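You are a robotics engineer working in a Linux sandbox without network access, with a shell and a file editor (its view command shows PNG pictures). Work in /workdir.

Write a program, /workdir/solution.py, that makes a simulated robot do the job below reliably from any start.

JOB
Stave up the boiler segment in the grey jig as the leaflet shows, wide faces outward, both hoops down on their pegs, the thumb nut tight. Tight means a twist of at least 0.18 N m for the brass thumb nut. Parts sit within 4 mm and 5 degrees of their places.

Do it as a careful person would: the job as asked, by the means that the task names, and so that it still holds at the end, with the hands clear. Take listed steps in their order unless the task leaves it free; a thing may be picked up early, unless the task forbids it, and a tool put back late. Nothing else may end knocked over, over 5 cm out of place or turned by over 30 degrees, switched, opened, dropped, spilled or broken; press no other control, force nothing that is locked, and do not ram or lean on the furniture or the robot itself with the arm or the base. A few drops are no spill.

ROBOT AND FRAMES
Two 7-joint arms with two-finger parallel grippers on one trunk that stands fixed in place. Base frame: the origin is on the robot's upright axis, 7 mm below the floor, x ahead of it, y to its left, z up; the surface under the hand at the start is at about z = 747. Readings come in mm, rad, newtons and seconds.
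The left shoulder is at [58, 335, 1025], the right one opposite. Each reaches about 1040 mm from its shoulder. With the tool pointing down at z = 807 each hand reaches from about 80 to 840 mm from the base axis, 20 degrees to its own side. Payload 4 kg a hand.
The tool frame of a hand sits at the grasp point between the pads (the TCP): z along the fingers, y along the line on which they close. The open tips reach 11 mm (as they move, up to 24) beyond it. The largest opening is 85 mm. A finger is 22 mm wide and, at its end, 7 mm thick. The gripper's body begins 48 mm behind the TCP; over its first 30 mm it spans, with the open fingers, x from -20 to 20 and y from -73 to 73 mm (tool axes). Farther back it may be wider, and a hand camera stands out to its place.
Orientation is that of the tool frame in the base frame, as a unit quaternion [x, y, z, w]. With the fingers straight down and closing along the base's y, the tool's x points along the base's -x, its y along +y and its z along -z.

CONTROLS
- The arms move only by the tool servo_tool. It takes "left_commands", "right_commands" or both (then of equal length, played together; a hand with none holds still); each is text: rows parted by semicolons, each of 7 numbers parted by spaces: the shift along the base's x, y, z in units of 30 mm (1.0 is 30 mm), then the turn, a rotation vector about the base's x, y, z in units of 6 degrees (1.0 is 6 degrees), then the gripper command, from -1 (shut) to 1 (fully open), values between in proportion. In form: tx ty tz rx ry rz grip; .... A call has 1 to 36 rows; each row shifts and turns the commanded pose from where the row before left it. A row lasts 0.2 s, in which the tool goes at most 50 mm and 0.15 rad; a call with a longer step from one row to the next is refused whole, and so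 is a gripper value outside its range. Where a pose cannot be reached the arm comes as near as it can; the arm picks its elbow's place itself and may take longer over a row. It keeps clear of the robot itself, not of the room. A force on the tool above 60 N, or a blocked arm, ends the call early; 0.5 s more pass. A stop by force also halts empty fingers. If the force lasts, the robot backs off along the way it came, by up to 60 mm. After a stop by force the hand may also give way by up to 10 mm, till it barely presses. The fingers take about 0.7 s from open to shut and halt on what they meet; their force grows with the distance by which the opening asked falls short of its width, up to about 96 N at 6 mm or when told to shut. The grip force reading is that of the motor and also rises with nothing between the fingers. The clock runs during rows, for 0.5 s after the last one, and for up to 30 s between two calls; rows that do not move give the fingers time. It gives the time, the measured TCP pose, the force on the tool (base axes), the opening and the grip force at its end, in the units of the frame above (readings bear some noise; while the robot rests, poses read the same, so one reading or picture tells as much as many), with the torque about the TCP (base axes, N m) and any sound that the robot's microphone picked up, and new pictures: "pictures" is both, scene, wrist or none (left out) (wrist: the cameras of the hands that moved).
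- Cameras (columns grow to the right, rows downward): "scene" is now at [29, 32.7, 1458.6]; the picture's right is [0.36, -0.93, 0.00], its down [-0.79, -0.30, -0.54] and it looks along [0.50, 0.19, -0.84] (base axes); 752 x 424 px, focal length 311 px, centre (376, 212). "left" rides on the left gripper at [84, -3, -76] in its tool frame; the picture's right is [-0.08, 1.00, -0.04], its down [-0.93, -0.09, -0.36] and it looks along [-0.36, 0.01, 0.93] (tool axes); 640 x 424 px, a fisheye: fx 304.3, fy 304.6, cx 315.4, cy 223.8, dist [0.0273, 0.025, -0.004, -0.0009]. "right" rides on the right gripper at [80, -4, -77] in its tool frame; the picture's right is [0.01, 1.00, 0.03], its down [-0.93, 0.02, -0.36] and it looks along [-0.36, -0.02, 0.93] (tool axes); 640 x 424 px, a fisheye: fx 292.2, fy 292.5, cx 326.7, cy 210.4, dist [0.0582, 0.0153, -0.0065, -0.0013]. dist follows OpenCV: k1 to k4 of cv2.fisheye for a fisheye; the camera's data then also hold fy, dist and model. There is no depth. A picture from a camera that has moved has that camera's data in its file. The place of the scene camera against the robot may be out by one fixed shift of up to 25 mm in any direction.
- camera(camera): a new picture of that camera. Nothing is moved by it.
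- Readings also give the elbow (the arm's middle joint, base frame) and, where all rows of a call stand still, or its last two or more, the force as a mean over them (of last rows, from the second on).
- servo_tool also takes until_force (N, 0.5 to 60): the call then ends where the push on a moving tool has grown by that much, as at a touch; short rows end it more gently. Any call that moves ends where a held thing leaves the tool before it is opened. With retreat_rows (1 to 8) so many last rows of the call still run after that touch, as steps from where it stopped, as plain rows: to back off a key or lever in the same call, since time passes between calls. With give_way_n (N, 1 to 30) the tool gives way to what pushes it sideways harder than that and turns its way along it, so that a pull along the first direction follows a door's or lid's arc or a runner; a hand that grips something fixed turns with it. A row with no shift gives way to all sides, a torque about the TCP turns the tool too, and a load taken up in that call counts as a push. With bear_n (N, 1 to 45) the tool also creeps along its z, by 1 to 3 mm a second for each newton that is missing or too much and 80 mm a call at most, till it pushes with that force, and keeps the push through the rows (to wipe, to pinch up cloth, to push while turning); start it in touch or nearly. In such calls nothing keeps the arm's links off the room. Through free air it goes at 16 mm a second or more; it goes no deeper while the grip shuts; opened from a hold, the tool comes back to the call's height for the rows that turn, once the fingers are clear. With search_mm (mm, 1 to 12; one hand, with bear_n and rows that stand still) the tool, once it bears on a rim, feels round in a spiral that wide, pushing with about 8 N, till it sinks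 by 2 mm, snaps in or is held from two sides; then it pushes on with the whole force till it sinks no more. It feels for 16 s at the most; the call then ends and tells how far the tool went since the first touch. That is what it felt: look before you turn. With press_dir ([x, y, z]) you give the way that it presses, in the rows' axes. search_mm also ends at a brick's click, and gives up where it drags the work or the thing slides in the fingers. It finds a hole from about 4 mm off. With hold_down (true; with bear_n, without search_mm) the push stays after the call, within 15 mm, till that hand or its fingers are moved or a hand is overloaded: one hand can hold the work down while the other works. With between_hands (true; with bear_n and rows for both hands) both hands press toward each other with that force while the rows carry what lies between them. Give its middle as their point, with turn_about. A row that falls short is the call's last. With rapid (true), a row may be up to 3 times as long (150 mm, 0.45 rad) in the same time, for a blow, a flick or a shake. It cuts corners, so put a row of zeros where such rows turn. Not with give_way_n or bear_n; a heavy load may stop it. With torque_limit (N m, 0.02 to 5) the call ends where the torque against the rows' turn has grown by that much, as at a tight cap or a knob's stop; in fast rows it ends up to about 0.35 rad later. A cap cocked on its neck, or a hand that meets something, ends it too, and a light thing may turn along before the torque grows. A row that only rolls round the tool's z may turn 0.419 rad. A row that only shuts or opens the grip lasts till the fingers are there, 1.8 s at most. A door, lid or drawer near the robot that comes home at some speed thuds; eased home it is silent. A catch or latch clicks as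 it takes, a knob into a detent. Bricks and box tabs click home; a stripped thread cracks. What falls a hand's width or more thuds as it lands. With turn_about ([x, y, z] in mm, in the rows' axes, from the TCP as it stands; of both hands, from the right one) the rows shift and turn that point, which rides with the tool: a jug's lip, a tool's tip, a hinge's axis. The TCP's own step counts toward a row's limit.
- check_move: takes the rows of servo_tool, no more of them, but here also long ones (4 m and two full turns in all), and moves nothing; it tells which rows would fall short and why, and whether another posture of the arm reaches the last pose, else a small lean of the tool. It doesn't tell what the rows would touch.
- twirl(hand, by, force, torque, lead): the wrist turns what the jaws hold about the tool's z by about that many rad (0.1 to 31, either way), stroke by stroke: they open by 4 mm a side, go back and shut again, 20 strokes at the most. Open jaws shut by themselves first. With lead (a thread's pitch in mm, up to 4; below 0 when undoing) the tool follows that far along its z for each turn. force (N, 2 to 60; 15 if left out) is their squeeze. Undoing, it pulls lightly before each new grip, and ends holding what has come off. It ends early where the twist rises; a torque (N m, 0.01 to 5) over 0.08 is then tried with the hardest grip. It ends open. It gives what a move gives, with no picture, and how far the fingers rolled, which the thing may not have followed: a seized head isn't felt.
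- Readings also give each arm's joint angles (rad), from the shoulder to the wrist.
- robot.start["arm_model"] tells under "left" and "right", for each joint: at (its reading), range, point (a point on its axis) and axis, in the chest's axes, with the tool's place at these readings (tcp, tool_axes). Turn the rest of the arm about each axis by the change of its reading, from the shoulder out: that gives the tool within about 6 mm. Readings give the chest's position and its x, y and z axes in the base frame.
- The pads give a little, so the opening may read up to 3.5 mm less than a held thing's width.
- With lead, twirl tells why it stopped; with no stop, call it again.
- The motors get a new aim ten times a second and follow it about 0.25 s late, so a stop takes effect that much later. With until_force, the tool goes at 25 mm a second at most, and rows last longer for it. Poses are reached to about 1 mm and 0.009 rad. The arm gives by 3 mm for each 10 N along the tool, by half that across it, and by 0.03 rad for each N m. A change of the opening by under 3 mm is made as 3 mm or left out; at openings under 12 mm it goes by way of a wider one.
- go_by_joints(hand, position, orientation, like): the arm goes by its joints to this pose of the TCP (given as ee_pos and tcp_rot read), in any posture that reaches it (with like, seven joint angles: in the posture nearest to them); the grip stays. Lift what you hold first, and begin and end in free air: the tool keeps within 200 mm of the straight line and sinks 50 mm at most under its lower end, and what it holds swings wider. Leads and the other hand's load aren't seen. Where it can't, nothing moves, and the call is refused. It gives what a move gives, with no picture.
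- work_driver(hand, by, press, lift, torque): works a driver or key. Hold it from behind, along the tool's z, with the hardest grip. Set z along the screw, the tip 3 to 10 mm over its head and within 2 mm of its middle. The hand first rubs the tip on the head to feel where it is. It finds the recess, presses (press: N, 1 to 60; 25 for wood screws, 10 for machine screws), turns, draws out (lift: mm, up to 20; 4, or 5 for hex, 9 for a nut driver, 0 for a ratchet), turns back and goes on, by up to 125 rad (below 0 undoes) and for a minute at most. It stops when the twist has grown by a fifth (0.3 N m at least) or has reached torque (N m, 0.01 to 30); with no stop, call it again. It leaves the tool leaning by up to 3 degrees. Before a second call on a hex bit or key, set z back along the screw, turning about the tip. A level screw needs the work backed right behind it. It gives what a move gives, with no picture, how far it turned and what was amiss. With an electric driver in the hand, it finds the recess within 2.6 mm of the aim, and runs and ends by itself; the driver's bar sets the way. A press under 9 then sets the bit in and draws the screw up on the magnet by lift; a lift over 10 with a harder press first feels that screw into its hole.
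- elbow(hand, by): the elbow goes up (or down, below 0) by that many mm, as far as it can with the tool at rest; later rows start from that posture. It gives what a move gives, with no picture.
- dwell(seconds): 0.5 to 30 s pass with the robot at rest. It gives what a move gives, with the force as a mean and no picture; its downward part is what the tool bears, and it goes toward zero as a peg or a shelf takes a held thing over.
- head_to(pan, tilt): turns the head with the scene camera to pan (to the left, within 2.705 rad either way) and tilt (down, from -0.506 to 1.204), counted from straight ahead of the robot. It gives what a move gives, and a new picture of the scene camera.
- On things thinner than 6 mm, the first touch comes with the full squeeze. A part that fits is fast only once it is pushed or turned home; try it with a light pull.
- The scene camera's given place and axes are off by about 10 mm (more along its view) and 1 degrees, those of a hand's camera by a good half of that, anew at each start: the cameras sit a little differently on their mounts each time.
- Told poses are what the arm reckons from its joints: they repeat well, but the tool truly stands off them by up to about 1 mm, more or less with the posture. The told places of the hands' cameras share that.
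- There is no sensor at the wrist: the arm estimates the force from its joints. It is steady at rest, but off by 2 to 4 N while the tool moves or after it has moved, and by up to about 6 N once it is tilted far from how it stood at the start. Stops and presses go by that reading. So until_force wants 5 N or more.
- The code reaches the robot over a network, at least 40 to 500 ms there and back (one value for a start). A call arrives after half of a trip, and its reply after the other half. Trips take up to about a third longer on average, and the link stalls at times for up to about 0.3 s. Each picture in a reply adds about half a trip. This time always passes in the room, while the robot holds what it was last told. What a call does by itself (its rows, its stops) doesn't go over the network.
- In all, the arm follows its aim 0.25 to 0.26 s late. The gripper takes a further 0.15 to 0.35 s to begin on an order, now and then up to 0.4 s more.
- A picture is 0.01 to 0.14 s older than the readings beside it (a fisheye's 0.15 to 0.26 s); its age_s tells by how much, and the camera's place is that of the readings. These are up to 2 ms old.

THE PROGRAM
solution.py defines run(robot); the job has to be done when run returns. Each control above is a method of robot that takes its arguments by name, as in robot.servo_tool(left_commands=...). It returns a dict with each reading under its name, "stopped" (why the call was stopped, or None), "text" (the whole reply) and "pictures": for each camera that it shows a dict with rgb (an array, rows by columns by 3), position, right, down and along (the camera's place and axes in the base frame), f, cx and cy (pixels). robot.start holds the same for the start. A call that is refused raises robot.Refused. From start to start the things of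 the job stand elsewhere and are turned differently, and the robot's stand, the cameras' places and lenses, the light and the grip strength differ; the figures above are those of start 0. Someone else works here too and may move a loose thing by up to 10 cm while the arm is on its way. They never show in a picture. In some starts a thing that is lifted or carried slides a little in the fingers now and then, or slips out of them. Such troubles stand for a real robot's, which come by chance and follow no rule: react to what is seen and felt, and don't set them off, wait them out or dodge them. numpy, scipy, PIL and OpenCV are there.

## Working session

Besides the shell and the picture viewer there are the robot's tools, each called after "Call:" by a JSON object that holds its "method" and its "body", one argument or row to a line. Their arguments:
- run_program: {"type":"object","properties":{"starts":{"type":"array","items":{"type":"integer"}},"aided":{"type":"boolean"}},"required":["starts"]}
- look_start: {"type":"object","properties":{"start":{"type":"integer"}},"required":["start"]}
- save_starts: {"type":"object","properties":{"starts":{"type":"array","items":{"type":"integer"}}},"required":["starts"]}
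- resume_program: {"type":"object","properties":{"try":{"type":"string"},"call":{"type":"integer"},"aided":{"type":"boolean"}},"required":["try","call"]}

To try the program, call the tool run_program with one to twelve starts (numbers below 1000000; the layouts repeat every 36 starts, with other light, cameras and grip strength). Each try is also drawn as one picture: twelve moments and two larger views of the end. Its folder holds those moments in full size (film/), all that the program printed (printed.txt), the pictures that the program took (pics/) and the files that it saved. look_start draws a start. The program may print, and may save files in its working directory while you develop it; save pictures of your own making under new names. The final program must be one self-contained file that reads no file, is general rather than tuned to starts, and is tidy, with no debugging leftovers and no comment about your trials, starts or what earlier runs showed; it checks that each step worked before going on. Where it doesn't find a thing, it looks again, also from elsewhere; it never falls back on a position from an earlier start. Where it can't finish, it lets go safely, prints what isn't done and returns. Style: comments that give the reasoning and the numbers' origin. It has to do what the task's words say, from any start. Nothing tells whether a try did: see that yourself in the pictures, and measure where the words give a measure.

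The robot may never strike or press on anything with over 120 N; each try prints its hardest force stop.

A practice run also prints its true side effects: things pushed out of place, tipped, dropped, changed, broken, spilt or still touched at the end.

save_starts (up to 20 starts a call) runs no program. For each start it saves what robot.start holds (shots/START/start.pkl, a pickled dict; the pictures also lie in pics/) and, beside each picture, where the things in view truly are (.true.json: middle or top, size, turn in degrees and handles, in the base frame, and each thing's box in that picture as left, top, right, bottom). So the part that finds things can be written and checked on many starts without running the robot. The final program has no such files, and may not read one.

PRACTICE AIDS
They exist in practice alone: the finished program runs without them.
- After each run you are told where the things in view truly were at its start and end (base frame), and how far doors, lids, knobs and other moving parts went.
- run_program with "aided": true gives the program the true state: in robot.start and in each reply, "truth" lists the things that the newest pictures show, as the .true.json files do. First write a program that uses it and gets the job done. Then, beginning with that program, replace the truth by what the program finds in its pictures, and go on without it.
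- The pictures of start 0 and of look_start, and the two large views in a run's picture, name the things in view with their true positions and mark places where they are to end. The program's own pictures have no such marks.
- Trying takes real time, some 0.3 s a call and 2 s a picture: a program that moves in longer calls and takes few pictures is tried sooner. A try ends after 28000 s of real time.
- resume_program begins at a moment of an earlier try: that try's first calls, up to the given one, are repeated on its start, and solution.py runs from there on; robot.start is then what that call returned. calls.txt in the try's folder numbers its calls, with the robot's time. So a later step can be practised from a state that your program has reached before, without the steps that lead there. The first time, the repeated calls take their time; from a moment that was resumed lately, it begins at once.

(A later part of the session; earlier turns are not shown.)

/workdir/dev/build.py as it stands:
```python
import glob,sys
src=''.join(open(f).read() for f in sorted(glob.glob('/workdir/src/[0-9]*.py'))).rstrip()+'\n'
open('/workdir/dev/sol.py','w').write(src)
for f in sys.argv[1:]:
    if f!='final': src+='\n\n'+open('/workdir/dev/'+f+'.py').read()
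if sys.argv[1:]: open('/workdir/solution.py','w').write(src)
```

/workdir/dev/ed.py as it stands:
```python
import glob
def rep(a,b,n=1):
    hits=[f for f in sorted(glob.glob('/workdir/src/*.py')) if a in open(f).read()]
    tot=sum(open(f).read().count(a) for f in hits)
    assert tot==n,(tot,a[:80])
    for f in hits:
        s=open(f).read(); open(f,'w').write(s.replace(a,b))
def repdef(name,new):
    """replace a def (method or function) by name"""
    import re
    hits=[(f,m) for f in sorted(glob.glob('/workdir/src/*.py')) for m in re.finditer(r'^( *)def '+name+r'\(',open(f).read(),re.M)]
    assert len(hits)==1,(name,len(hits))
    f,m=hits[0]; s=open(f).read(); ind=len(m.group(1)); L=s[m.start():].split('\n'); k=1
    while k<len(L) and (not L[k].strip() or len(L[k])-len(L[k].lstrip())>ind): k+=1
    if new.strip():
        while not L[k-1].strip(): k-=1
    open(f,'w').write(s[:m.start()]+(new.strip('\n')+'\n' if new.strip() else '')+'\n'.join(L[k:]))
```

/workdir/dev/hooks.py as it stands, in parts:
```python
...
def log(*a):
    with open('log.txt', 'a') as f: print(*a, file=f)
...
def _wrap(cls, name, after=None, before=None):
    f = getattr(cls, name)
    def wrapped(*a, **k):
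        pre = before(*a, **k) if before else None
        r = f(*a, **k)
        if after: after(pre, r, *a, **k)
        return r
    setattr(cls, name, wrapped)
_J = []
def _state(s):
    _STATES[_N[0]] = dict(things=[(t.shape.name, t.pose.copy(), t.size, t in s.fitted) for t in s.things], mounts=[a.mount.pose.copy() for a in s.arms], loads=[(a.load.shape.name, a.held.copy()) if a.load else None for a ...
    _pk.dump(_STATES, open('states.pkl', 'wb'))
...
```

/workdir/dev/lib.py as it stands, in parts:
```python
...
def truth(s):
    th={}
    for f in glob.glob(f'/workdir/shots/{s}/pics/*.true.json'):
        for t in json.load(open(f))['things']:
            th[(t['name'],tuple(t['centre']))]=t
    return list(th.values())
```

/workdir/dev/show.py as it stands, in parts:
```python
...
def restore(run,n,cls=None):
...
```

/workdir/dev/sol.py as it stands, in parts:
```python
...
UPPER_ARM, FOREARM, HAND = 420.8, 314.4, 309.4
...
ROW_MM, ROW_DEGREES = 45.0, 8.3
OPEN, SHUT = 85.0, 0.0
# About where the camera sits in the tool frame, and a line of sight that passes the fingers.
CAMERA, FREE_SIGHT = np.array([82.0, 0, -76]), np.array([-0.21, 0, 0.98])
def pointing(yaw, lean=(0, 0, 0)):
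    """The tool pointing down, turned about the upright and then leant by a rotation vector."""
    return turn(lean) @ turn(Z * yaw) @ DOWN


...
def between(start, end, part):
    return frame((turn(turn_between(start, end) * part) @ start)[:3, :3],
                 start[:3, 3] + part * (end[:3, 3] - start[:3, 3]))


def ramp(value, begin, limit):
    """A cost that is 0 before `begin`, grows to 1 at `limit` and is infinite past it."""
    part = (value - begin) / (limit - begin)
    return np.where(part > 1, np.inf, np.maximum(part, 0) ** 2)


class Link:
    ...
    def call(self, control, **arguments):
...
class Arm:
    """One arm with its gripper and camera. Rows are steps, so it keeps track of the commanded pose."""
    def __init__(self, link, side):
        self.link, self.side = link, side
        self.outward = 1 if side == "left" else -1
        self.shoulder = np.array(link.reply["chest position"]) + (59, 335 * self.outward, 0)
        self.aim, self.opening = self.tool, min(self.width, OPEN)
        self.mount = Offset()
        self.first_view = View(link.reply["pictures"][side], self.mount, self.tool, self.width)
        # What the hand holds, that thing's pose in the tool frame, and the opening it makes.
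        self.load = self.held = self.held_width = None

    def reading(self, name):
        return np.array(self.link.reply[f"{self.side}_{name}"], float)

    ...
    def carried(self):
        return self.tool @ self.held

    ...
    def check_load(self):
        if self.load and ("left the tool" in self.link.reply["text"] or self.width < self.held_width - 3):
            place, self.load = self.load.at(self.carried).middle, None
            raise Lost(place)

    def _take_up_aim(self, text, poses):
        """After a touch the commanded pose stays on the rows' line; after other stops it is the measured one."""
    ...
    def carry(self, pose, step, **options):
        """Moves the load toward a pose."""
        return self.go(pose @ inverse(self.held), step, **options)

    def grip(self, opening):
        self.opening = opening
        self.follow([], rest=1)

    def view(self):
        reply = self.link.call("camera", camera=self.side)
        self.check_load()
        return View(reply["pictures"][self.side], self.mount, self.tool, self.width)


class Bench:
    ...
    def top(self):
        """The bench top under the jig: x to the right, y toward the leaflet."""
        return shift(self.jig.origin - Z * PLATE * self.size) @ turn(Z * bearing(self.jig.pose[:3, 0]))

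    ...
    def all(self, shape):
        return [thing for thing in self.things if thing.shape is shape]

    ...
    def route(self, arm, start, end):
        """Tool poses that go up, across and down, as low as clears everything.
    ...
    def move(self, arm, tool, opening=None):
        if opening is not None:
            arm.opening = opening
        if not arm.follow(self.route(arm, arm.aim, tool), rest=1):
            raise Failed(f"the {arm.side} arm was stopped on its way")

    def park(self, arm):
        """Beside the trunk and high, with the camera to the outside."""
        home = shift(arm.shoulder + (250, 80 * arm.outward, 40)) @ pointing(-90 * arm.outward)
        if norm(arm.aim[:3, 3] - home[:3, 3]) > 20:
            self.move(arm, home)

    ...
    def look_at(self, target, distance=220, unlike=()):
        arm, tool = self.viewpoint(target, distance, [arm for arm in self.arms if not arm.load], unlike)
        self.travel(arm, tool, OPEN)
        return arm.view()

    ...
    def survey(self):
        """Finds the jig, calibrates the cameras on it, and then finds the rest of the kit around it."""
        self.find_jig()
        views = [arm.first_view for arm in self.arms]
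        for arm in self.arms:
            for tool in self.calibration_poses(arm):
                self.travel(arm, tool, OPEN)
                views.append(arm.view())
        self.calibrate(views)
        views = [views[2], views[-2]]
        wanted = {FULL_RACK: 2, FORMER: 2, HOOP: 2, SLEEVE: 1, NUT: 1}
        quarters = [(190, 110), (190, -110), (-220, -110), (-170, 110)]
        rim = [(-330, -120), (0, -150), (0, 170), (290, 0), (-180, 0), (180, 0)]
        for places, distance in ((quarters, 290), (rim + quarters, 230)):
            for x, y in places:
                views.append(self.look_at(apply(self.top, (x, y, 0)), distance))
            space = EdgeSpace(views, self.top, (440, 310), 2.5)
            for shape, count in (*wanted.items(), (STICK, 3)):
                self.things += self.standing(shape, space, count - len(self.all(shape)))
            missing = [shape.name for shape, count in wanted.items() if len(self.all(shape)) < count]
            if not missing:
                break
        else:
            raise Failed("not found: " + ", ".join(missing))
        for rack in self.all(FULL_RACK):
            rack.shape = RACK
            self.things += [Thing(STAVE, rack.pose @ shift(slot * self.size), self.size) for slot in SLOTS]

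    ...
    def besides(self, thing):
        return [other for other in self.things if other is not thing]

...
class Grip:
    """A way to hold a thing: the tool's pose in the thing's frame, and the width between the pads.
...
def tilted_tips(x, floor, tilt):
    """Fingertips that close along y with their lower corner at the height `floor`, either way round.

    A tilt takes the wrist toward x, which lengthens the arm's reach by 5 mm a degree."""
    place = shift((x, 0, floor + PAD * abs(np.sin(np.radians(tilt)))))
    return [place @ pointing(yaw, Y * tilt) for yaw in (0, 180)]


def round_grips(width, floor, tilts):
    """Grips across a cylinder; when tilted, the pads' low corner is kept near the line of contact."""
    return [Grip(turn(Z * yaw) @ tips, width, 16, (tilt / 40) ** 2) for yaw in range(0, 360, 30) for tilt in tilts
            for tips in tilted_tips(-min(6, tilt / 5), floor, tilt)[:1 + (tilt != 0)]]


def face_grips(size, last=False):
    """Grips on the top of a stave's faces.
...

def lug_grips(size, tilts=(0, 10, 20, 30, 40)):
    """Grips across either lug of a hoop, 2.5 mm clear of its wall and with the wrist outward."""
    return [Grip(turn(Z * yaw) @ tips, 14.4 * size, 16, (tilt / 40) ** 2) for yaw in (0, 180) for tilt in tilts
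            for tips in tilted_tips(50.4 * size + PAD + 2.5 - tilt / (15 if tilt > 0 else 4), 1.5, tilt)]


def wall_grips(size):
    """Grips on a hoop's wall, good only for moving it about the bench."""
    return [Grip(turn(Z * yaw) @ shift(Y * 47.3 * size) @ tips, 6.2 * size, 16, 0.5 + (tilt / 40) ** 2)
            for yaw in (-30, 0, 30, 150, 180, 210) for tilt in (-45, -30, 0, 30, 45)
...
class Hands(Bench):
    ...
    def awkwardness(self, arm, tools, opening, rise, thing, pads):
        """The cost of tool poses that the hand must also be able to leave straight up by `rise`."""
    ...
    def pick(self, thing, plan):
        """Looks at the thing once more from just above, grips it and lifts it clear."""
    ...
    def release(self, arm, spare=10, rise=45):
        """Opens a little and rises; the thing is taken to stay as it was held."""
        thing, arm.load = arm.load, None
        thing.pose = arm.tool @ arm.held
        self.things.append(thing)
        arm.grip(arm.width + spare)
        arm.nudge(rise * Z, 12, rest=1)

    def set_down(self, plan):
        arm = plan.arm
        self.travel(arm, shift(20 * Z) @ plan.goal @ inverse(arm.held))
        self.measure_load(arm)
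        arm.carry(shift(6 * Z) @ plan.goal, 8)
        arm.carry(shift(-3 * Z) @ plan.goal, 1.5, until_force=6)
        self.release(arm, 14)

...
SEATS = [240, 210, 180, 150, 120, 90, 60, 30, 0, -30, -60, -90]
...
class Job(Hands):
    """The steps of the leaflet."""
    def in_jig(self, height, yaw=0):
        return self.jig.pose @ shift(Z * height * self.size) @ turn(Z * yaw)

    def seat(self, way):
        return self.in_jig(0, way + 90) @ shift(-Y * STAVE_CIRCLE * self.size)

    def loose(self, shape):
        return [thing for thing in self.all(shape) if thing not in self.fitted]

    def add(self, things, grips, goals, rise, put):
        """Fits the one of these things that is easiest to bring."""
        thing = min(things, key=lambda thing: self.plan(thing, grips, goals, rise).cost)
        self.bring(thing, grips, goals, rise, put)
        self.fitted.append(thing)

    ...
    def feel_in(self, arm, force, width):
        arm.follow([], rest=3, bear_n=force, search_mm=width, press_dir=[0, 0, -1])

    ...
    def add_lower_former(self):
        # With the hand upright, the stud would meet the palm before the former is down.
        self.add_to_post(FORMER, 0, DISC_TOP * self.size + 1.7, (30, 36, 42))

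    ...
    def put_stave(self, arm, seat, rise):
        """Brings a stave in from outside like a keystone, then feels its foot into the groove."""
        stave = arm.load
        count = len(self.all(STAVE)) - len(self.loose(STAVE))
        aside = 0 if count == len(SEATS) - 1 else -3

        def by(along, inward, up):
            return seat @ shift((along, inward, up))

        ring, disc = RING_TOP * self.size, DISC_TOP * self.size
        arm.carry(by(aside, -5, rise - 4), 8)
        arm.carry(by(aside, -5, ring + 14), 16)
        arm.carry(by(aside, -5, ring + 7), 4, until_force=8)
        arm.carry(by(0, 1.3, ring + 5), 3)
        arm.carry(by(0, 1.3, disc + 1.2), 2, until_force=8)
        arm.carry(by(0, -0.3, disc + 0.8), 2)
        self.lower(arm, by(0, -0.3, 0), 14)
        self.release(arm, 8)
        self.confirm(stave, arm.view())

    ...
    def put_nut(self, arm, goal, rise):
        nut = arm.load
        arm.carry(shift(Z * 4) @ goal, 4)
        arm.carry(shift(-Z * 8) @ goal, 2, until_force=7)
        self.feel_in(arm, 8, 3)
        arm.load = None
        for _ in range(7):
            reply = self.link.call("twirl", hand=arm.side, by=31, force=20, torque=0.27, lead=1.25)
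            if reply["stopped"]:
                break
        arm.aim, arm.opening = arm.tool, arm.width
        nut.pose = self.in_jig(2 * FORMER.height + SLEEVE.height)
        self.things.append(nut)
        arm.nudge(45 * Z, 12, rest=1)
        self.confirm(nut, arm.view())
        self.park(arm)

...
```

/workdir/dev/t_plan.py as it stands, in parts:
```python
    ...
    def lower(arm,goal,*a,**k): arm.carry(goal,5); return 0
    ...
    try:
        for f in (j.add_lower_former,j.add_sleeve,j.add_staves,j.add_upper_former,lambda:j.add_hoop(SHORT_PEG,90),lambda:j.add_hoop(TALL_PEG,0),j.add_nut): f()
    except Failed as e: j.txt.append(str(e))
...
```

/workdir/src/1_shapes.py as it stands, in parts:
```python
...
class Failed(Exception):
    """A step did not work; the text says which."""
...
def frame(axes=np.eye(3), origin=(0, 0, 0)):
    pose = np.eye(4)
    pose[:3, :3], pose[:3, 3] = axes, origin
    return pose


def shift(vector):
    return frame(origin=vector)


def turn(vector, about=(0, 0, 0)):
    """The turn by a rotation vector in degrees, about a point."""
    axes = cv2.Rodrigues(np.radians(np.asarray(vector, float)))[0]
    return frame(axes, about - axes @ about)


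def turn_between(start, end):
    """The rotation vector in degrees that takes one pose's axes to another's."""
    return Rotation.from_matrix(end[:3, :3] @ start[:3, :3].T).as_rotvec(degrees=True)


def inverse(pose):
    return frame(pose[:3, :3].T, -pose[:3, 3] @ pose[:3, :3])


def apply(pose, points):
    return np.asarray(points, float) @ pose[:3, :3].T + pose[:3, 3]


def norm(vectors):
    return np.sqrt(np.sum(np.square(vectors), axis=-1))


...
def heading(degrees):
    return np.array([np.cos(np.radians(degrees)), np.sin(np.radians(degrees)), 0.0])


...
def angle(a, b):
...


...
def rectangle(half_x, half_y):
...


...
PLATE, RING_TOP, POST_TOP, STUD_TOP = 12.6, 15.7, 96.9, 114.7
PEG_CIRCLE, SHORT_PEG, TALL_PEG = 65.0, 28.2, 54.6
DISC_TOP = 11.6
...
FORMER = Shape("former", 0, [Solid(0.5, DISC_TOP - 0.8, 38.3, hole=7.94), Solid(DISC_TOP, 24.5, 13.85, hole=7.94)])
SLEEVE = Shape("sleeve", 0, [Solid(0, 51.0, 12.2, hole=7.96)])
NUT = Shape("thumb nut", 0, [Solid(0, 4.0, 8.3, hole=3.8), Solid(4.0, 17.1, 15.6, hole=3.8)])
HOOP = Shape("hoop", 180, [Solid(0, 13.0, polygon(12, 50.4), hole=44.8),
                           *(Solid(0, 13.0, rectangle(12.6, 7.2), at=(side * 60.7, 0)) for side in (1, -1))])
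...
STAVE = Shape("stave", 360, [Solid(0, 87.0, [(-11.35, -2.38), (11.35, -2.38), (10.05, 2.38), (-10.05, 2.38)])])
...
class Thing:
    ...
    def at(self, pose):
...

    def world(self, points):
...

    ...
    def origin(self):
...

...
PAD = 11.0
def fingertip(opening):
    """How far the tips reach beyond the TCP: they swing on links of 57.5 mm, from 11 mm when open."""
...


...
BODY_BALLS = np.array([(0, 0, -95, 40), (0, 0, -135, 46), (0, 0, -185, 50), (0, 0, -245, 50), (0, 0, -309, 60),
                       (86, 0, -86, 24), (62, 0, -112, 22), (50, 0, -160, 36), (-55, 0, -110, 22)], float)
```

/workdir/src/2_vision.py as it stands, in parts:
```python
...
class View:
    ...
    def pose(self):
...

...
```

```bash
cd /workdir/dev; cat > /tmp/e.py <<'E'
from ed import *
# ---- arm: shortfalls, joints, rows for two hands
rep('''# About where the camera sits''','''# The joints of a parked arm with its elbow straight up, from which `Arm.posture` holds good.
PARKED_JOINTS = [-0.3, -0.1, 0.0, 1.9, 0.0, 1.35, -1.3]
# About where the camera sits''')
rep('''        self.aim, self.opening = self.tool, min(self.width, OPEN)
''','''        # Parked, the hand is beside the trunk and high, with the camera to the outside.
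        self.home = shift(self.shoulder + (250, 80 * self.outward, 40)) @ pointing(-90 * self.outward)
        self.aim, self.opening = self.tool, min(self.width, OPEN)
''')
repdef('follow','''
    def commands(self, rows):
        text = ";".join(" ".join(f"{value:.5f}" for value in (*row, self.opening / 42.5 - 1)) for row in rows)
        return {self.side + "_commands": text}

    def follow(self, path, step=ROW_MM, rest=0, **options):
        """Goes through the tool poses at `step` mm a row, then rests for some rows.

        Returns whether the move ran to its end."""
        rows, poses = [], [self.aim]
        for goal in path:
            start = poses[-1]
            move, twist = goal[:3, 3] - start[:3, 3], turn_between(start, goal)
            count = int(max(norm(move) / step, norm(twist) / min(ROW_DEGREES, step / 2))) + 1
            rows += [np.r_[move / 30, twist / 6] / count] * count
            poses += [between(start, goal, (index + 1) / count) for index in range(count)]
        rows += [np.zeros(6)] * rest
        poses += poses[-1:] * rest
        for first in range(0, len(rows), 36):
            reply = self.link.call("servo_tool", **self.commands(rows[first:first + 36]), **options)
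            self.aim = poses[first:first + 37][-1]
            cut_short = reply["stopped"] or "the commanded pose" in reply["text"] or "out of reach" in reply["text"]
            if cut_short or "bear_n" in options:
                self._take_up_aim(reply["text"], poses[first:first + 37])
            elif norm(self.reading("contact_force")) < 5:
                # The commanded pose creeps by tenths of a mm a call, and a free tool sticks within 0.8 mm of it.
                lag = norm((self.aim - self.tool)[:3, 3])
                self.aim = between(self.tool, self.aim, min(0.5, 0.8 / (lag + 1e-6)))
            self.check_load()
            if cut_short:
                return False
        return True

    def unwind(self):
        """Parks by way of the joints, which also puts right an arm that stands twisted."""
        self.link.call("go_by_joints", hand=self.side, position=self.home[:3, 3].tolist(), like=PARKED_JOINTS,
                       orientation=Rotation.from_matrix(self.home[:3, :3]).as_quat().tolist())
        self.aim = self.tool
''')
repdef('park','''
    def park(self, arm):
        if norm((arm.aim - arm.home)[:3, 3]) > 20:
            self.move(arm, arm.home)
''')
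rep('''        views = [arm.first_view for arm in self.arms]
''','''        views = [arm.first_view for arm in self.arms]
        for arm in self.arms:
            arm.unwind()
''')
repdef('lug_grips','''
def lug_grips(size, tilts=(0, 10, 20, 30, 40)):
    """Grips across either lug of a hoop, 2.5 mm clear of its wall and with the wrist outward.

    With the camera on the outer side the fingers hide most of the hoop."""
    return [Grip(turn(Z * yaw) @ tips, 14.4 * size, 16, (tilt / 40) ** 2 + 0.8 * (tips[0, 0] > 0))
            for yaw in (0, 180) for tilt in tilts
            for tips in tilted_tips(50.4 * size + PAD + 2.5 - tilt / (15 if tilt > 0 else 4), 1.5, tilt)]
''')
rep('''    def set_down(self, plan):''','''    def pressing_poses(self, arm, point, rise, thing):
        """Poses of the shut hand with the lowest edge of its tips on a point: costs and poses, best first."""
        leans = [np.zeros(3)] + [heading(way) * lean for way in range(0, 360, 45) for lean in (12, 24, 36)]
        corners = np.c_[rectangle(PAD, 7), [fingertip(SHUT)] * 4]
        tools = []
        for yaw, lean in itertools.product(range(0, 360, 30), leans):
            tool = frame(self.top[:3, :3]) @ turn(Z * yaw) @ pointing(0, lean)
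            tips = apply(tool, corners)
            tools.append(shift(point - tips[tips[:, 2] < tips[:, 2].min() + 0.1].mean(0)) @ tool)
        tools = np.array(tools)
        costs = self.awkwardness(arm, tools, SHUT, rise, thing, True) + 5 * (1 + tools[:, 2, 2])
        return [(costs[index], tools[index]) for index in np.argsort(costs)[:80] if np.isfinite(costs[index])]

    def together(self, vector, **options):
        """Shifts both hands alike, by 5 mm a row."""
        count = int(norm(vector) / 5) + 1
        rows = [np.r_[vector / 30 / count, 0, 0, 0]] * count + [np.zeros(6)]
        left, right = self.arms
        self.link.call("servo_tool", **left.commands(rows), **right.commands(rows), **options)
        left.aim, right.aim = left.tool, right.tool

    def set_down(self, plan):''')
repdef('add_hoop','''
    def plan_pressing(self, hoop, goal, rise):
        """For both hands, a pose on the top of a lug each, with the hands well apart."""
        lugs = hoop.at(goal).world([(side * PEG_CIRCLE, 0, HOOP.height) for side in (1, -1)])
        best = np.inf, None
        for points in (lugs, lugs[::-1]):
            options = [self.pressing_poses(arm, point, rise, hoop) for arm, point in zip(self.arms, points)]
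            for (left_cost, left), (right_cost, right) in itertools.product(*options):
                gaps = norm(apply(left, BODY_BALLS[:, :3])[:, None] - apply(right, BODY_BALLS[:, :3]))
                wrists = apply(left, -HAND * Z) - apply(right, -HAND * Z)
                cost = (left_cost + right_cost + 3 * ramp(np.min(gaps - BODY_BALLS[:, 3:] - BODY_BALLS[:, 3]), 90, 35)
                        + 3 * ramp(wrists[1], 260, 120))
                best = min(best, (cost, (left, right)), key=lambda option: option[0])
        if best[1] is None:
            raise Failed("the hands cannot reach both lugs of a hoop")
        return best[1]

    def press_hoop(self, hoop, goal):
        """A hoop is a friction fit and cocks if pushed by one lug, so both hands push it down to its pegs."""
        rise = self.in_jig(STAVE.height + 8)[2, 3] - goal[2, 3]
        tools = dict(zip(self.arms, self.plan_pressing(hoop, goal, rise)))
        for arm in sorted(self.arms, key=lambda arm: arm is not self.active):
            self.move(arm, shift(rise * Z) @ tools[arm], SHUT)
        for force in (22, 34, 46):
            short = max((arm.tool - tools[arm])[2, 3] for arm in self.arms)
            # The arms give by 0.3 mm for each newton.
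            self.together(-Z * (short + 0.3 * force), until_force=force)
            short = max((arm.tool - tools[arm])[2, 3] for arm in self.arms)
            if short < 1.5:
                break
        self.together(Z * (rise - short))
        hoop.pose = shift(Z * max(short, 0)) @ goal
        for arm in self.arms:
            arm.view()
            self.park(arm)
        if short >= 1.5:
            raise Failed(f"a hoop is stuck {short:.0f} mm above its pegs")

    def put_hoop(self, arm, goal, rise):
        hoop = arm.load
        arm.carry(shift(Z * (rise - 3)) @ goal, 5)
        arm.carry(shift(Z * (rise - 15)) @ goal, 5, until_force=7)
        self.lower(arm, goal, 6)
        self.release(arm, 12, max(45, STUD_TOP * self.size + self.jig.origin[2] - arm.tool[2, 3]))
        arm.view()
        self.press_hoop(hoop, goal)

    def add_hoop(self, peg, yaw):
        goals = [self.in_jig(peg, yaw), self.in_jig(peg, yaw + 180)]
        self.add(self.loose(HOOP), lug_grips(self.size), goals, (STAVE.height - peg) * self.size + 18, self.put_hoop)
''')
rep('''        arm.carry(shift(-Z * 8) @ goal, 2, until_force=7)
        self.feel_in(arm, 8, 3)
''','''        arm.carry(shift(-Z * 12) @ goal, 2, until_force=7)
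        if arm.carried[2, 3] > goal[2, 3] - 4:
            self.feel_in(arm, 8, 3)
''')
rep('''        self.lower(arm, by(0, -0.3, 0), 14)
''','''        # The last one goes down leaning outward, so that the inner pad passes its neighbours.
        self.lower(arm, by(0, -0.3, 0) @ turn(X * (0 if aside else 1.2), Z * disc), 14)
''')
E
python3 - < /tmp/e.py; cat >> hooks.py <<'E'
_wrap(Job, 'plan_pressing', lambda p, r, s, *a: (_state(s), _J.append(r), log('PRESS', [(round(angle(-Z, t[:3, 2])), apply(inverse(s.top), apply(t, -HAND * Z)).round().tolist()) for t in r])))
_wrap(Hands, 'together', lambda p, r, s, v, **k: k and log('PRESS short', [(a.tool - t)[:3, 3].round(1).tolist() for a, t in zip(s.arms, _J[-1])], [a.reading('contact_force').tolist() for a in s.arms]))
E
python3 build.py hooks; cat t_plan.py; python3 - <<'E'
from show import *
for run in ('013_start1','013_start2','013_start4','013_start7','011_start21','013_start20'):
    b=restore(run,300 if run[-1] in '127' else 0); t=time.time()
    for peg,yaw in ((SHORT_PEG,90),(TALL_PEG,0)):
        r=b.plan_pressing(b.all(HOOP)[0],b.in_jig(peg,yaw),95-peg); print(run,[(round(angle(-Z, t[:3, 2])), (apply(t, -HAND * Z)-b.jig.origin).round().tolist()) for t in r],round(time.time()-t,1))
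E
```

```text
from off import *
import sol,os
from lib import truth
def layout(k):
    f=f'/tmp/lay{k}.pkl'
    if os.path.exists(f): return pickle.load(open(f,'rb'))
    b=Bench(Mock(k)); t=truth(k); st=[x for x in t if 'stave' in x['name']]; c=np.mean([x['centre'] for x in st],0); s=st[0]['size'][2]/87; T=c[2]-47.4*s
    b.jig=Thing(JIG,shift((c[0],c[1],T+12.6*s))@turn(Z*st[0]['yaw'])@shift(Y*9.7),s); b.things=[b.jig]; vs=[]
    for a in b.arms:
        j=b.lock_on(a.first_view)
        if j: v=a.first_view; v.drift.pose=inverse(v.told)@b.jig.pose@inverse(j.pose)@v.told; vs.append(v)
    out=[('jig',b.jig.pose)]+[('rack',b.top@shift((x,-9.7,0))) for x in (178,-178)]
    for x in t:
        for n in ('former','sleeve','stave','stick'):
            if n in x['name']: out.append((n,shift((*x['centre'][:2],T+3.9*s*(n=='stave')))@turn(Z*x['yaw'])))
    sp=EdgeSpace(vs,b.top,(440,310),3)
    h=[shift((*x['centre'][:2],T))@turn(Z*x['yaw']) for x in t if 'hoop' in x['name']]
    for g in sp.search(Thing(HOOP,np.eye(4),s),[turn(Z*a) for a in range(0,180,10)],6):
        if len(h)<2 and all(norm(g.origin-p[:3,3])>50 for p in h+[o[1] for o in out if o[0]!='stave']): h.append(g.pose)
    out+=[('hoop',p) for p in h]
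    out+=[('nut',g.pose) for g in sp.search(Thing(NUT,np.eye(4),s),[np.eye(4)],12) if all(norm(g.origin-o[1][:3,3])>30 for o in out) and abs(apply(inverse(b.top),g.origin)[1])<200 and apply(inverse(b.top),g.origin)[0]>-340][:1]
    pickle.dump((s,out),open(f,'wb')); return s,out
SH=dict(jig=JIG,rack=RACK,former=FORMER,sleeve=SLEEVE,stave=STAVE,stick=STICK,hoop=HOOP,nut=NUT)
def mockjob(k):
    m=Mock(k); m.twirl=lambda **k:dict(m.r); j=Job(m); s,out=layout(k); j.things=[Thing(SH[n],p,s) for n,p in out]; j.jig=j.things[0]; j.txt=[]
    j.confirm=lambda *a:True; j.measure_load=lambda a:None
    for a in j.arms: a.view=lambda:None; a.check_load=lambda:None
    p0=j.pick; s0=m.servo_tool; m.w={}
    def pick(t,p):
        j.txt.append('%s%s%d%s'%(t.shape.name[:2],p.arm.side[0].upper(),round(angle(-Z,(t.pose@p.grip.pose)[:3,2])),'*'*int(norm(p.goal[:2,3]-j.jig.origin[:2])>60))+('(%.0f)'%p.cost if p.cost>4 else '')); m.w[p.arm.side]=p.grip.width; p0(t,p)
    def servo(**k):
        s0(**k)
        for h in m.w: m.r[h+'_gripper_width']=max(m.r[h+'_gripper_width'],m.w[h])
        return dict(m.r)
    def lower(arm,goal,*a,**k): arm.carry(goal,5); return 0
    j.pick=pick; m.servo_tool=servo; j.lower=lower
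    return m,j
if __name__=='__main__':
  for k in eval(sys.argv[1]):
    m,j=mockjob(k); t0=time.time()
    try:
        for f in (j.add_lower_former,j.add_sleeve,j.add_staves,j.add_upper_former,lambda:j.add_hoop(SHORT_PEG,90),lambda:j.add_hoop(TALL_PEG,0),j.add_nut): f()
    except Failed as e: j.txt.append(str(e))
    print(k,' '.join(j.txt).replace('st',''),m.rows,round(time.time()-t0),flush=True)
013_start1 [(24, [-27.0, 169.0, 348.0]), (24, [27.0, -169.0, 348.0])] 0.4
013_start1 [(12, [12.0, 98.0, 396.0]), (24, [-35.0, -173.0, 377.0])] 0.9
013_start2 [(24, [6.0, 173.0, 349.0]), (24, [-6.0, -173.0, 349.0])] 0.3
013_start2 [(24, [70.0, 164.0, 379.0]), (12, [-33.0, -95.0, 398.0])] 0.8
013_start4 [(12, [-53.0, 112.0, 369.0]), (12, [53.0, -112.0, 369.0])] 0.3
013_start4 [(24, [2.0, 156.0, 378.0]), (12, [-73.0, -101.0, 396.0])] 0.8
013_start7 [(36, [-25.0, 230.0, 316.0]), (24, [34.0, -169.0, 349.0])] 0.3
013_start7 [(12, [10.0, 100.0, 398.0]), (24, [-31.0, -176.0, 379.0])] 0.7
011_start21 [(12, [-23.0, 44.0, 369.0]), (36, [145.0, -178.0, 314.0])] 0.4
011_start21 [(12, [11.0, 126.0, 394.0]), (12, [-11.0, -126.0, 394.0])] 0.9
013_start20 [(12, [-66.0, 105.0, 369.0]), (24, [-8.0, -156.0, 351.0])] 0.5
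013_start20 [(12, [60.0, 109.0, 396.0]), (12, [-60.0, -109.0, 396.0])] 0.8
```

Call:
{"method": "run_program", "body": {
  "starts": [2,5,20,28]
}}

```text
start 2: the program ran to its end; ended at 793 s after 354 calls; force stops 0; side effects: none; picture: runs/014_start2/film.png
truly, at the start (base frame, mm): bossed former middle [674.0, 245.0, 745.0], turned 102.0 degrees; bossed former middle [336.0, -66.0, 745.0], turned 107.0 degrees; long spacer sleeve middle [650.0, -114.0, 759.0], turned -124.0 degrees; bevelled stave middle [757.0, 176.0, 781.0], turned -142.0 degrees; bevelled stave middle [729.0, 154.0, 781.0], turned -142.0 degrees; bevelled stave middle [701.0, 132.0, 781.0], turned -142.0 degrees; bevelled stave middle [784.0, 142.0, 781.0], turned -142.0 degrees; bevelled stave middle [756.0, 120.0, 781.0], turned -142.0 degrees; bevelled stave middle [728.0, 98.0, 781.0], turned -142.0 degrees; bevelled stave middle [477.0, -44.0, 781.0], turned -142.0 degrees; bevelled stave middle [449.0, -66.0, 781.0], turned -142.0 degrees; bevelled stave middle [422.0, -88.0, 781.0], turned -142.0 degrees; bevelled stave middle [504.0, -78.0, 781.0], turned -142.0 degrees; bevelled stave middle [476.0, -100.0, 781.0], turned -142.0 degrees; bevelled stave middle [448.0, -122.0, 781.0], turned -142.0 degrees; clamping hoop middle [799.0, 22.0, 739.0], turned 130.0 degrees
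truly, at the end (base frame, mm): bossed former middle [609.0, 19.0, 837.0], turned 141.0 degrees; bevelled stave middle [651.0, 26.0, 791.0], turned 98.0 degrees; bevelled stave middle [625.0, 59.0, 791.0], turned 158.0 degrees; bevelled stave middle [643.0, 46.0, 791.0], turned 128.0 degrees; bevelled stave middle [649.0, 4.0, 791.0], turned 68.0 degrees; bevelled stave middle [603.0, 61.0, 791.0], turned -171.0 degrees; bevelled stave middle [583.0, 53.0, 791.0], turned -141.0 degrees; bevelled stave middle [636.0, -14.0, 791.0], turned 39.0 degrees; bevelled stave middle [616.0, -23.0, 791.0], turned 9.0 degrees; bevelled stave middle [576.0, -8.0, 792.0], turned -51.0 degrees; bevelled stave middle [567.0, 14.0, 791.0], turned -82.0 degrees; bevelled stave middle [570.0, 35.0, 791.0], turned -112.0 degrees; bevelled stave middle [594.0, -21.0, 792.0], turned -21.0 degrees; clamping hoop middle [609.0, 19.0, 810.0], turned -141.0 degrees; clamping hoop middle [609.0, 19.0, 784.0], turned 129.0 degrees; brass thumb nut middle [609.0, 19.0, 859.0], turned -112.0 degrees

start 5: the program ran to its end; ended at 833 s after 352 calls; force stops 0; side effects: none; picture: runs/014_start5/film.png
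truly, at the start (base frame, mm): bossed former middle [541.0, 229.0, 746.0], turned 99.0 degrees; bossed former middle [443.0, 144.0, 746.0], turned -6.0 degrees; long spacer sleeve middle [667.0, 295.0, 760.0], turned 12.0 degrees; bevelled stave middle [722.0, 225.0, 783.0], turned -139.0 degrees; bevelled stave middle [695.0, 202.0, 783.0], turned -139.0 degrees; bevelled stave middle [668.0, 178.0, 783.0], turned -139.0 degrees; bevelled stave middle [751.0, 192.0, 783.0], turned -139.0 degrees; bevelled stave middle [724.0, 169.0, 783.0], turned -139.0 degrees; bevelled stave middle [697.0, 145.0, 783.0], turned -139.0 degrees; bevelled stave middle [455.0, -9.0, 783.0], turned -139.0 degrees; bevelled stave middle [428.0, -33.0, 783.0], turned -139.0 degrees; bevelled stave middle [401.0, -57.0, 783.0], turned -139.0 degrees; bevelled stave middle [483.0, -42.0, 783.0], turned -139.0 degrees; bevelled stave middle [457.0, -66.0, 783.0], turned -139.0 degrees; bevelled stave middle [430.0, -90.0, 783.0], turned -139.0 degrees; clamping hoop middle [775.0, 56.0, 740.0], turned -137.0 degrees
truly, at the end (base frame, mm): bossed former middle [583.0, 61.0, 840.0], turned 33.0 degrees; bevelled stave middle [625.0, 69.0, 793.0], turned 101.0 degrees; bevelled stave middle [616.0, 89.0, 793.0], turned 131.0 degrees; bevelled stave middle [554.0, 92.0, 793.0], turned -138.0 degrees; bevelled stave middle [597.0, 101.0, 793.0], turned 162.0 degrees; bevelled stave middle [624.0, 46.0, 793.0], turned 71.0 degrees; bevelled stave middle [574.0, 102.0, 793.0], turned -168.0 degrees; bevelled stave middle [612.0, 28.0, 793.0], turned 41.0 degrees; bevelled stave middle [592.0, 17.0, 793.0], turned 11.0 degrees; bevelled stave middle [551.0, 31.0, 794.0], turned -48.0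 degrees; bevelled stave middle [542.0, 74.0, 793.0], turned -108.0 degrees; bevelled stave middle [570.0, 18.0, 794.0], turned -18.0 degrees; bevelled stave middle [540.0, 52.0, 793.0], turned -79.0 degrees; clamping hoop middle [583.0, 60.0, 812.0], turned -138.0 degrees; clamping hoop middle [583.0, 60.0, 785.0], turned -48.0 degrees; brass thumb nut middle [583.0, 60.0, 862.0], turned -116.0 degrees

start 20: the program ran to its end; ended at 787 s after 363 calls; force stops 0; side effects: none; picture: runs/014_start20/film.png
truly, at the start (base frame, mm): bossed former middle [647.0, 371.0, 752.0], turned -114.0 degrees; bossed former middle [414.0, 163.0, 752.0], turned 26.0 degrees; long spacer sleeve middle [776.0, 314.0, 766.0], turned 60.0 degrees; bevelled stave middle [718.0, 316.0, 788.0], turned -133.0 degrees; bevelled stave middle [694.0, 290.0, 788.0], turned -133.0 degrees; bevelled stave middle [671.0, 265.0, 788.0], turned -133.0 degrees; bevelled stave middle [749.0, 287.0, 788.0], turned -133.0 degrees; bevelled stave middle [725.0, 261.0, 788.0], turned -133.0 degrees; bevelled stave middle [701.0, 236.0, 788.0], turned -133.0 degrees; bevelled stave middle [474.0, 57.0, 788.0], turned -133.0 degrees; bevelled stave middle [450.0, 32.0, 788.0], turned -133.0 degrees; bevelled stave middle [426.0, 6.0, 788.0], turned -133.0 degrees; bevelled stave middle [505.0, 28.0, 788.0], turned -133.0 degrees; bevelled stave middle [481.0, 3.0, 788.0], turned -133.0 degrees; bevelled stave middle [457.0, -23.0, 788.0], turned -133.0 degrees; clamping hoop middle [776.0, 205.0, 747.0], turned -129.0 degrees
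truly, at the end (base frame, mm): bossed former middle [595.0, 140.0, 843.0], turned 55.0 degrees; bevelled stave middle [605.0, 180.0, 798.0], turned 165.0 degrees; bevelled stave middle [565.0, 169.0, 798.0], turned -134.0 degrees; bevelled stave middle [584.0, 180.0, 798.0], turned -165.0 degrees; bevelled stave middle [624.0, 170.0, 798.0], turned 136.0 degrees; bevelled stave middle [635.0, 152.0, 798.0], turned 106.0 degrees; bevelled stave middle [566.0, 109.0, 798.0], turned -44.0 degrees; bevelled stave middle [635.0, 130.0, 798.0], turned 76.0 degrees; bevelled stave middle [625.0, 111.0, 798.0], turned 46.0 degrees; bevelled stave middle [555.0, 128.0, 798.0], turned -74.0 degrees; bevelled stave middle [585.0, 100.0, 798.0], turned -13.0 degrees; bevelled stave middle [607.0, 100.0, 798.0], turned 16.0 degrees; bevelled stave middle [555.0, 149.0, 798.0], turned -104.0 degrees; clamping hoop middle [595.0, 140.0, 817.0], turned -134.0 degrees; clamping hoop middle [595.0, 139.0, 789.0], turned 135.0 degrees; brass thumb nut middle [595.0, 140.0, 864.0], turned 142.0 degrees

start 28: the program ran to its end; ended at 855 s after 355 calls; force stops 0; side effects: none; picture: runs/014_start28/film.png
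truly, at the start (base frame, mm): bossed former middle [521.0, 201.0, 743.0], turned 166.0 degrees; bossed former middle [488.0, -140.0, 743.0], turned -111.0 degrees; long spacer sleeve middle [499.0, -12.0, 757.0], turned 45.0 degrees; bevelled stave middle [627.0, 220.0, 780.0], turned -93.0 degrees; bevelled stave middle [625.0, 185.0, 780.0], turned -93.0 degrees; bevelled stave middle [623.0, 149.0, 780.0], turned -93.0 degrees; bevelled stave middle [670.0, 218.0, 780.0], turned -93.0 degrees; bevelled stave middle [668.0, 182.0, 780.0], turned -93.0 degrees; bevelled stave middle [666.0, 146.0, 780.0], turned -93.0 degrees; bevelled stave middle [607.0, -135.0, 780.0], turned -93.0 degrees; bevelled stave middle [605.0, -171.0, 780.0], turned -93.0 degrees; bevelled stave middle [603.0, -207.0, 780.0], turned -93.0 degrees; bevelled stave middle [650.0, -138.0, 780.0], turned -93.0 degrees; bevelled stave middle [648.0, -173.0, 780.0], turned -93.0 degrees; bevelled stave middle [646.0, -209.0, 780.0], turned -93.0 degrees; clamping hoop middle [745.0, 177.0, 737.0], turned -79.0 degrees
truly, at the end (base frame, mm): bossed former middle [646.0, 5.0, 837.0], turned 137.0 degrees; bevelled stave middle [610.0, 29.0, 790.0], turned -123.0 degrees; bevelled stave middle [626.0, 43.0, 790.0], turned -153.0 degrees; bevelled stave middle [666.0, -33.0, 790.0], turned 26.0 degrees; bevelled stave middle [685.0, 24.0, 790.0], turned 116.0 degrees; bevelled stave middle [670.0, 41.0, 790.0], turned 147.0 degrees; bevelled stave middle [648.0, 48.0, 790.0], turned 177.0 degrees; bevelled stave middle [644.0, -38.0, 790.0], turned -3.0 degrees; bevelled stave middle [608.0, -15.0, 790.0], turned -63.0 degrees; bevelled stave middle [690.0, 2.0, 790.0], turned 87.0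 degrees; bevelled stave middle [603.0, 8.0, 790.0], turned -93.0 degrees; bevelled stave middle [623.0, -31.0, 790.0], turned -33.0 degrees; bevelled stave middle [683.0, -18.0, 790.0], turned 56.0 degrees; clamping hoop middle [646.0, 5.0, 782.0], turned -3.0 degrees; clamping hoop middle [646.0, 5.0, 810.0], turned -92.0 degrees; brass thumb nut middle [647.0, 5.0, 859.0], turned -22.0 degrees
```

```bash
cd /workdir/dev; python3 sm.py 014 | grep -v "^#[0-9]* stave [lr][0-9]* c[0-9.]* h[0-9./]* low([^)]*,-\?[01]\.[0-9]) c[0-9.]*$" | grep -v "^PRESS \[\|^cpu\|SURVEY" | cut -c1-170
```

```text
== 014_start2
#33 forme l30 c0.61 h0.8/0.64 low(-0.5,0.4,0.2) c0.65
#47 sleev l15 c0.63 h0.82/0.74(-0.7,-1.4,-1.3,-0.4,0,-0) low(-0.1,0.4,-0.3) c0.8
#151 stave l24 c0.89 h0.87/0.94(1.7,0.9,0.1,0,-0.5,-0) low(-0.1,0.3,0.2) c0.92
#187 stave l24 c1.0 h0.73/0.5(0.7,1.3,-0,0.1,-0.1,0) low(0.2,0,0.9) c0.9
#205 stave l16 c0.77 h0.71/0.92(1.3,1.3,0.3,0.2,-0.2,-0) low(0.5,0.6,1.3) c0.96
#259 stave l12 c0.88 h0.69/0.97 low(-0.4,0.3,0.0) c0.85(0.3,0.7,-0,-1.6,0,0.2)
#277 forme l0 c0.72(1.8,-0.6,-0.4,0,0,0) h0.83/0.78 low(1.1,0.8,9.3) FEEL[-0.8, 1.1, -4.7] low(0.6,0.6,0.6) c0.67
#293 hoop l10 c0.66(-2.1,-1.5,-0.3,0,0,-0.2) h0.72/0.63 low(1.1,0.2,57.5)
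PRESS short [[-0.0, -0.5, -0.4], [0.4, -0.3, 0.4]] [[-1.5, 2.3, 14.0], [-0.9, -1.5, 9.9]]
#315 hoop l20 c0.86 h0.71/0.62 low(0.3,0.1,16.0)
PRESS short [[-0.0, -0.4, 0.4], [0.5, -0.3, 1.9]] [[-3.1, 1.4, 13.2], [-3.2, -2.4, 17.5]]
PRESS short [[0.4, -1.1, -0.5], [0.9, -1.1, 1.3]] [[-5.6, 4.5, 28.6], [-7.9, -6.9, 34.3]]
#338 thumb l0 c0.78(1.8,-0.5,-0,0,0,0) h0.8/0.72 tw16.4 tw12.5 tw3.38! c0.76
== 014_start20
#33 forme l30 c0.75 h0.84/0.66 low(-0.7,0.2,0.3) c0.81
#47 sleev l15 c0.79 h0.82/0.79 low(0.1,0.2,-0.4) c0.7
#223 stave l16 c0.87 h0.76/0.91 low(-0.3,0.4,0.1) c0.86(-0.2,0.3,-0,-0,-0,1.8)
#277 forme l0 c0.74 h0.82/0.76 low(-0.3,0.8,0.7) c0.82
#291 hoop l10 c0.68 h0.6/0.6 low(1,0.5,55.8)
PRESS short [[0.6, -0.3, -0.7], [-0.3, 1.5, -0.2]] [[-2.8, 0.1, 15.3], [-4.1, -1.4, 11.6]]
#313 hoop l20 c0.76 h0.64/0.71 low(-0.8,0.3,29.2)
PRESS short [[0.9, -1.2, 0.4], [0.4, 0.8, 0.8]] [[-1.3, -1.3, 11.4], [-2.1, -1.5, 13.7]]
#335 thumb l30 c0.7 h0.0/0.63 STOP(#345 set_down/carry stopped in row 6 (left hand): touch)
#347 thumb l0 c0.68 h0.76/0.76 STOP(#357 put_nut/carry stopped in row 8 (left hand): touch) tw17.1 tw12.3 tw2.49! c0.77
== 014_start28
#33 forme l30 c0.68 h0.78/0.65 low(0.3,0.4,0.1) c0.66
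#47 sleev l15 c0.86 h0.83/0.7(-0.2,-1.3,-0.4,-0.1,-0,0) low(0.6,-0.1,0.2) c0.84
#170 stave r24 c0.92 h0.7/0.87 low(0.2,0.3,0.5) c0.88(0,1.6,-0.1,-1.9,-0,-0.5)
#280 forme r15 c0.71 h0.71/0.6 low(-0.8,-0.1,0.2) c0.72
#294 hoop l10 c0.75 h0.72/0.37 low(1.2,0.6,64.9)
PRESS short [[1.2, -0.8, 1.4], [1.5, 0.6, 0.1]] [[-4.6, 2.0, 13.0], [-0.6, 0.3, 8.2]]
#317 hoop r0 c0.69 h0.57/0.64 low(-0.7,0.5,32.0)
PRESS short [[0.3, -0.8, 1.4], [0.8, -0.8, 0.9]] [[-3.0, 1.1, 10.3], [-1.6, -0.2, 10.5]]
#339 thumb r0 c0.77 h0.76/0.64 tw15.8 tw12.5 tw4.73! c0.67
== 014_start5
#33 forme l30 c0.68 h0.85/0.65 low(-0.8,0.5,0.6) c0.8
#47 sleev l0 c0.95 h0.88/0.82 low(-0.3,-0.2,0.1) c0.81
#277 forme l0 c0.75 h0.78/0.74 low(0.1,0.4,0.1) c0.76
#291 hoop l10 c0.7 h0.75/0.75 low(0.3,-0.1,60.2)
PRESS short [[0.4, -0.5, 0.7], [0.6, -0.9, 0.4]] [[0.6, 1.3, 13.9], [-1.5, -1.2, 9.8]]
#313 hoop r20 c0.65 h0.62/0.35 low(-0.8,-0.3,33.4)
PRESS short [[0.5, -0.4, 1.6], [1.0, -0.6, 1.4]] [[-2.1, 0.9, 14.2], [-3.8, -3.3, 16.2]]
PRESS short [[1.4, -1.5, 0.8], [1.7, -1.6, 0.7]] [[-5.3, 3.3, 30.2], [-6.4, -7.9, 31.6]]
#336 thumb r0 c0.72 h0.77/0.65 STOP(#346 put_nut/carry stopped in row 7 (right hand): touch) tw14.1 tw12.9 tw8.02! c0.71
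```

```bash
cd /workdir/dev; python3 - <<'E'
from ed import *
rep('if not arm.follow(self.route(arm, arm.aim, tool), rest=1):','''# The rest lets the arm settle: a picture may be a quarter of a second older than its pose.
        if not arm.follow(self.route(arm, arm.aim, tool), rest=3):''')
rep('if short < 1.5:','if short < 2:'); rep('if short >= 1.5:','if short >= 2:')
E
cat > exp.py <<'E'
def _run0(robot):
    job = Job(robot); job.survey(); rng = np.random.default_rng(int(job.jig.origin[0] * 100)); cases = []
    def drop(thing, grips, goals, rise):
        plan = job.plan(thing, grips, goals, rise)
        if not plan.arm: return
        arm = plan.arm; start = thing.pose.copy()
        try:
            job.pick(thing, plan)
            path = job.route(arm, arm.aim, shift(rise * Z) @ plan.goal @ plan.grip.pose)
            rows, a = [], arm.aim
            for b in path:
                m, t = b[:3, 3] - a[:3, 3], turn_between(a, b); c = int(max(norm(m) / 45, norm(t) / 8.3)) + 1
                rows += [np.r_[m / 30, t / 6] / c] * c; a = b
            k = rng.integers(0, max(1, min(6, len(rows) - 4))); rows = rows[:k + 4] + [np.zeros(6)] * 3
            text = ';'.join(' '.join('%.4f' % v for v in (*r, -1 if i < k else 0.3)) for i, r in enumerate(rows))
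            job.link.call('servo_tool', **{arm.side + '_commands': text}); arm.aim = arm.tool; arm.opening = 55
            place = arm.load.at(arm.carried).middle; arm.load = None
        except Lost as loss:
            place = loss.place
        job.things = job.besides(thing); place = np.r_[place[:2], job.level]; ns, views, truth = [], [], []
        _state(job); n0 = _N[0]
        for off in [(0, 0), (70, 70), (-70, 70), (-70, -70), (70, -70), None, None, None]:
            try:
                views.append(job.look_at(place + job.top[:3, :2] @ off, 260) if off else job.look_at(place, 240, views[:1] + views[5:]))
                ns.append(_N[0]); truth.append(job.link.reply.get('truth'))
            except Failed as e: log(e)
        cases.append(dict(name=thing.shape.name, n0=n0, ns=ns, truth=truth, place=place, start=start)); _pk.dump(cases, open('cases.pkl', 'wb'))
    s = job.size; post = lambda h: [job.in_jig(h, y) for y in range(0, 360, 30)]
    job.add_lower_former(); rise = STAVE.height * s + 14
    def best(way):
        return min(job.loose(STAVE), key=lambda t: min(job.plan(t, face_grips(s), [job.seat(way)], rise).cost, 20) + 3 * rng.random())
    for way in SEATS[:3]: job.add([best(way)], face_grips(s), [job.seat(way)], rise, job.put_stave)
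    for f in [lambda w=w: drop(best(w), face_grips(s), [job.seat(w)], rise) for w in SEATS[3:9]] + [
              lambda: drop(job.loose(SLEEVE)[0], round_grips(24.4 * s, 51 * s - 18, (0, 15, 30, 40)), post(24.5), 105),
              lambda: drop(job.loose(NUT)[0], round_grips(31 * s, 4, (0, 30)), post(STUD_TOP), 15),
              lambda: drop(job.loose(FORMER)[0], round_grips(27.7 * s, DISC_TOP * s + 1.7, (0, 15, 30)), post(75.5), 52),
              lambda: drop(job.loose(HOOP)[0], lug_grips(s), [job.in_jig(28, y) for y in (0, 90, 180, 270)], 80)]:
        try: f()
        except Failed as e: log(e)
E
python3 build.py hooks exp
```

```text
(no output)
```

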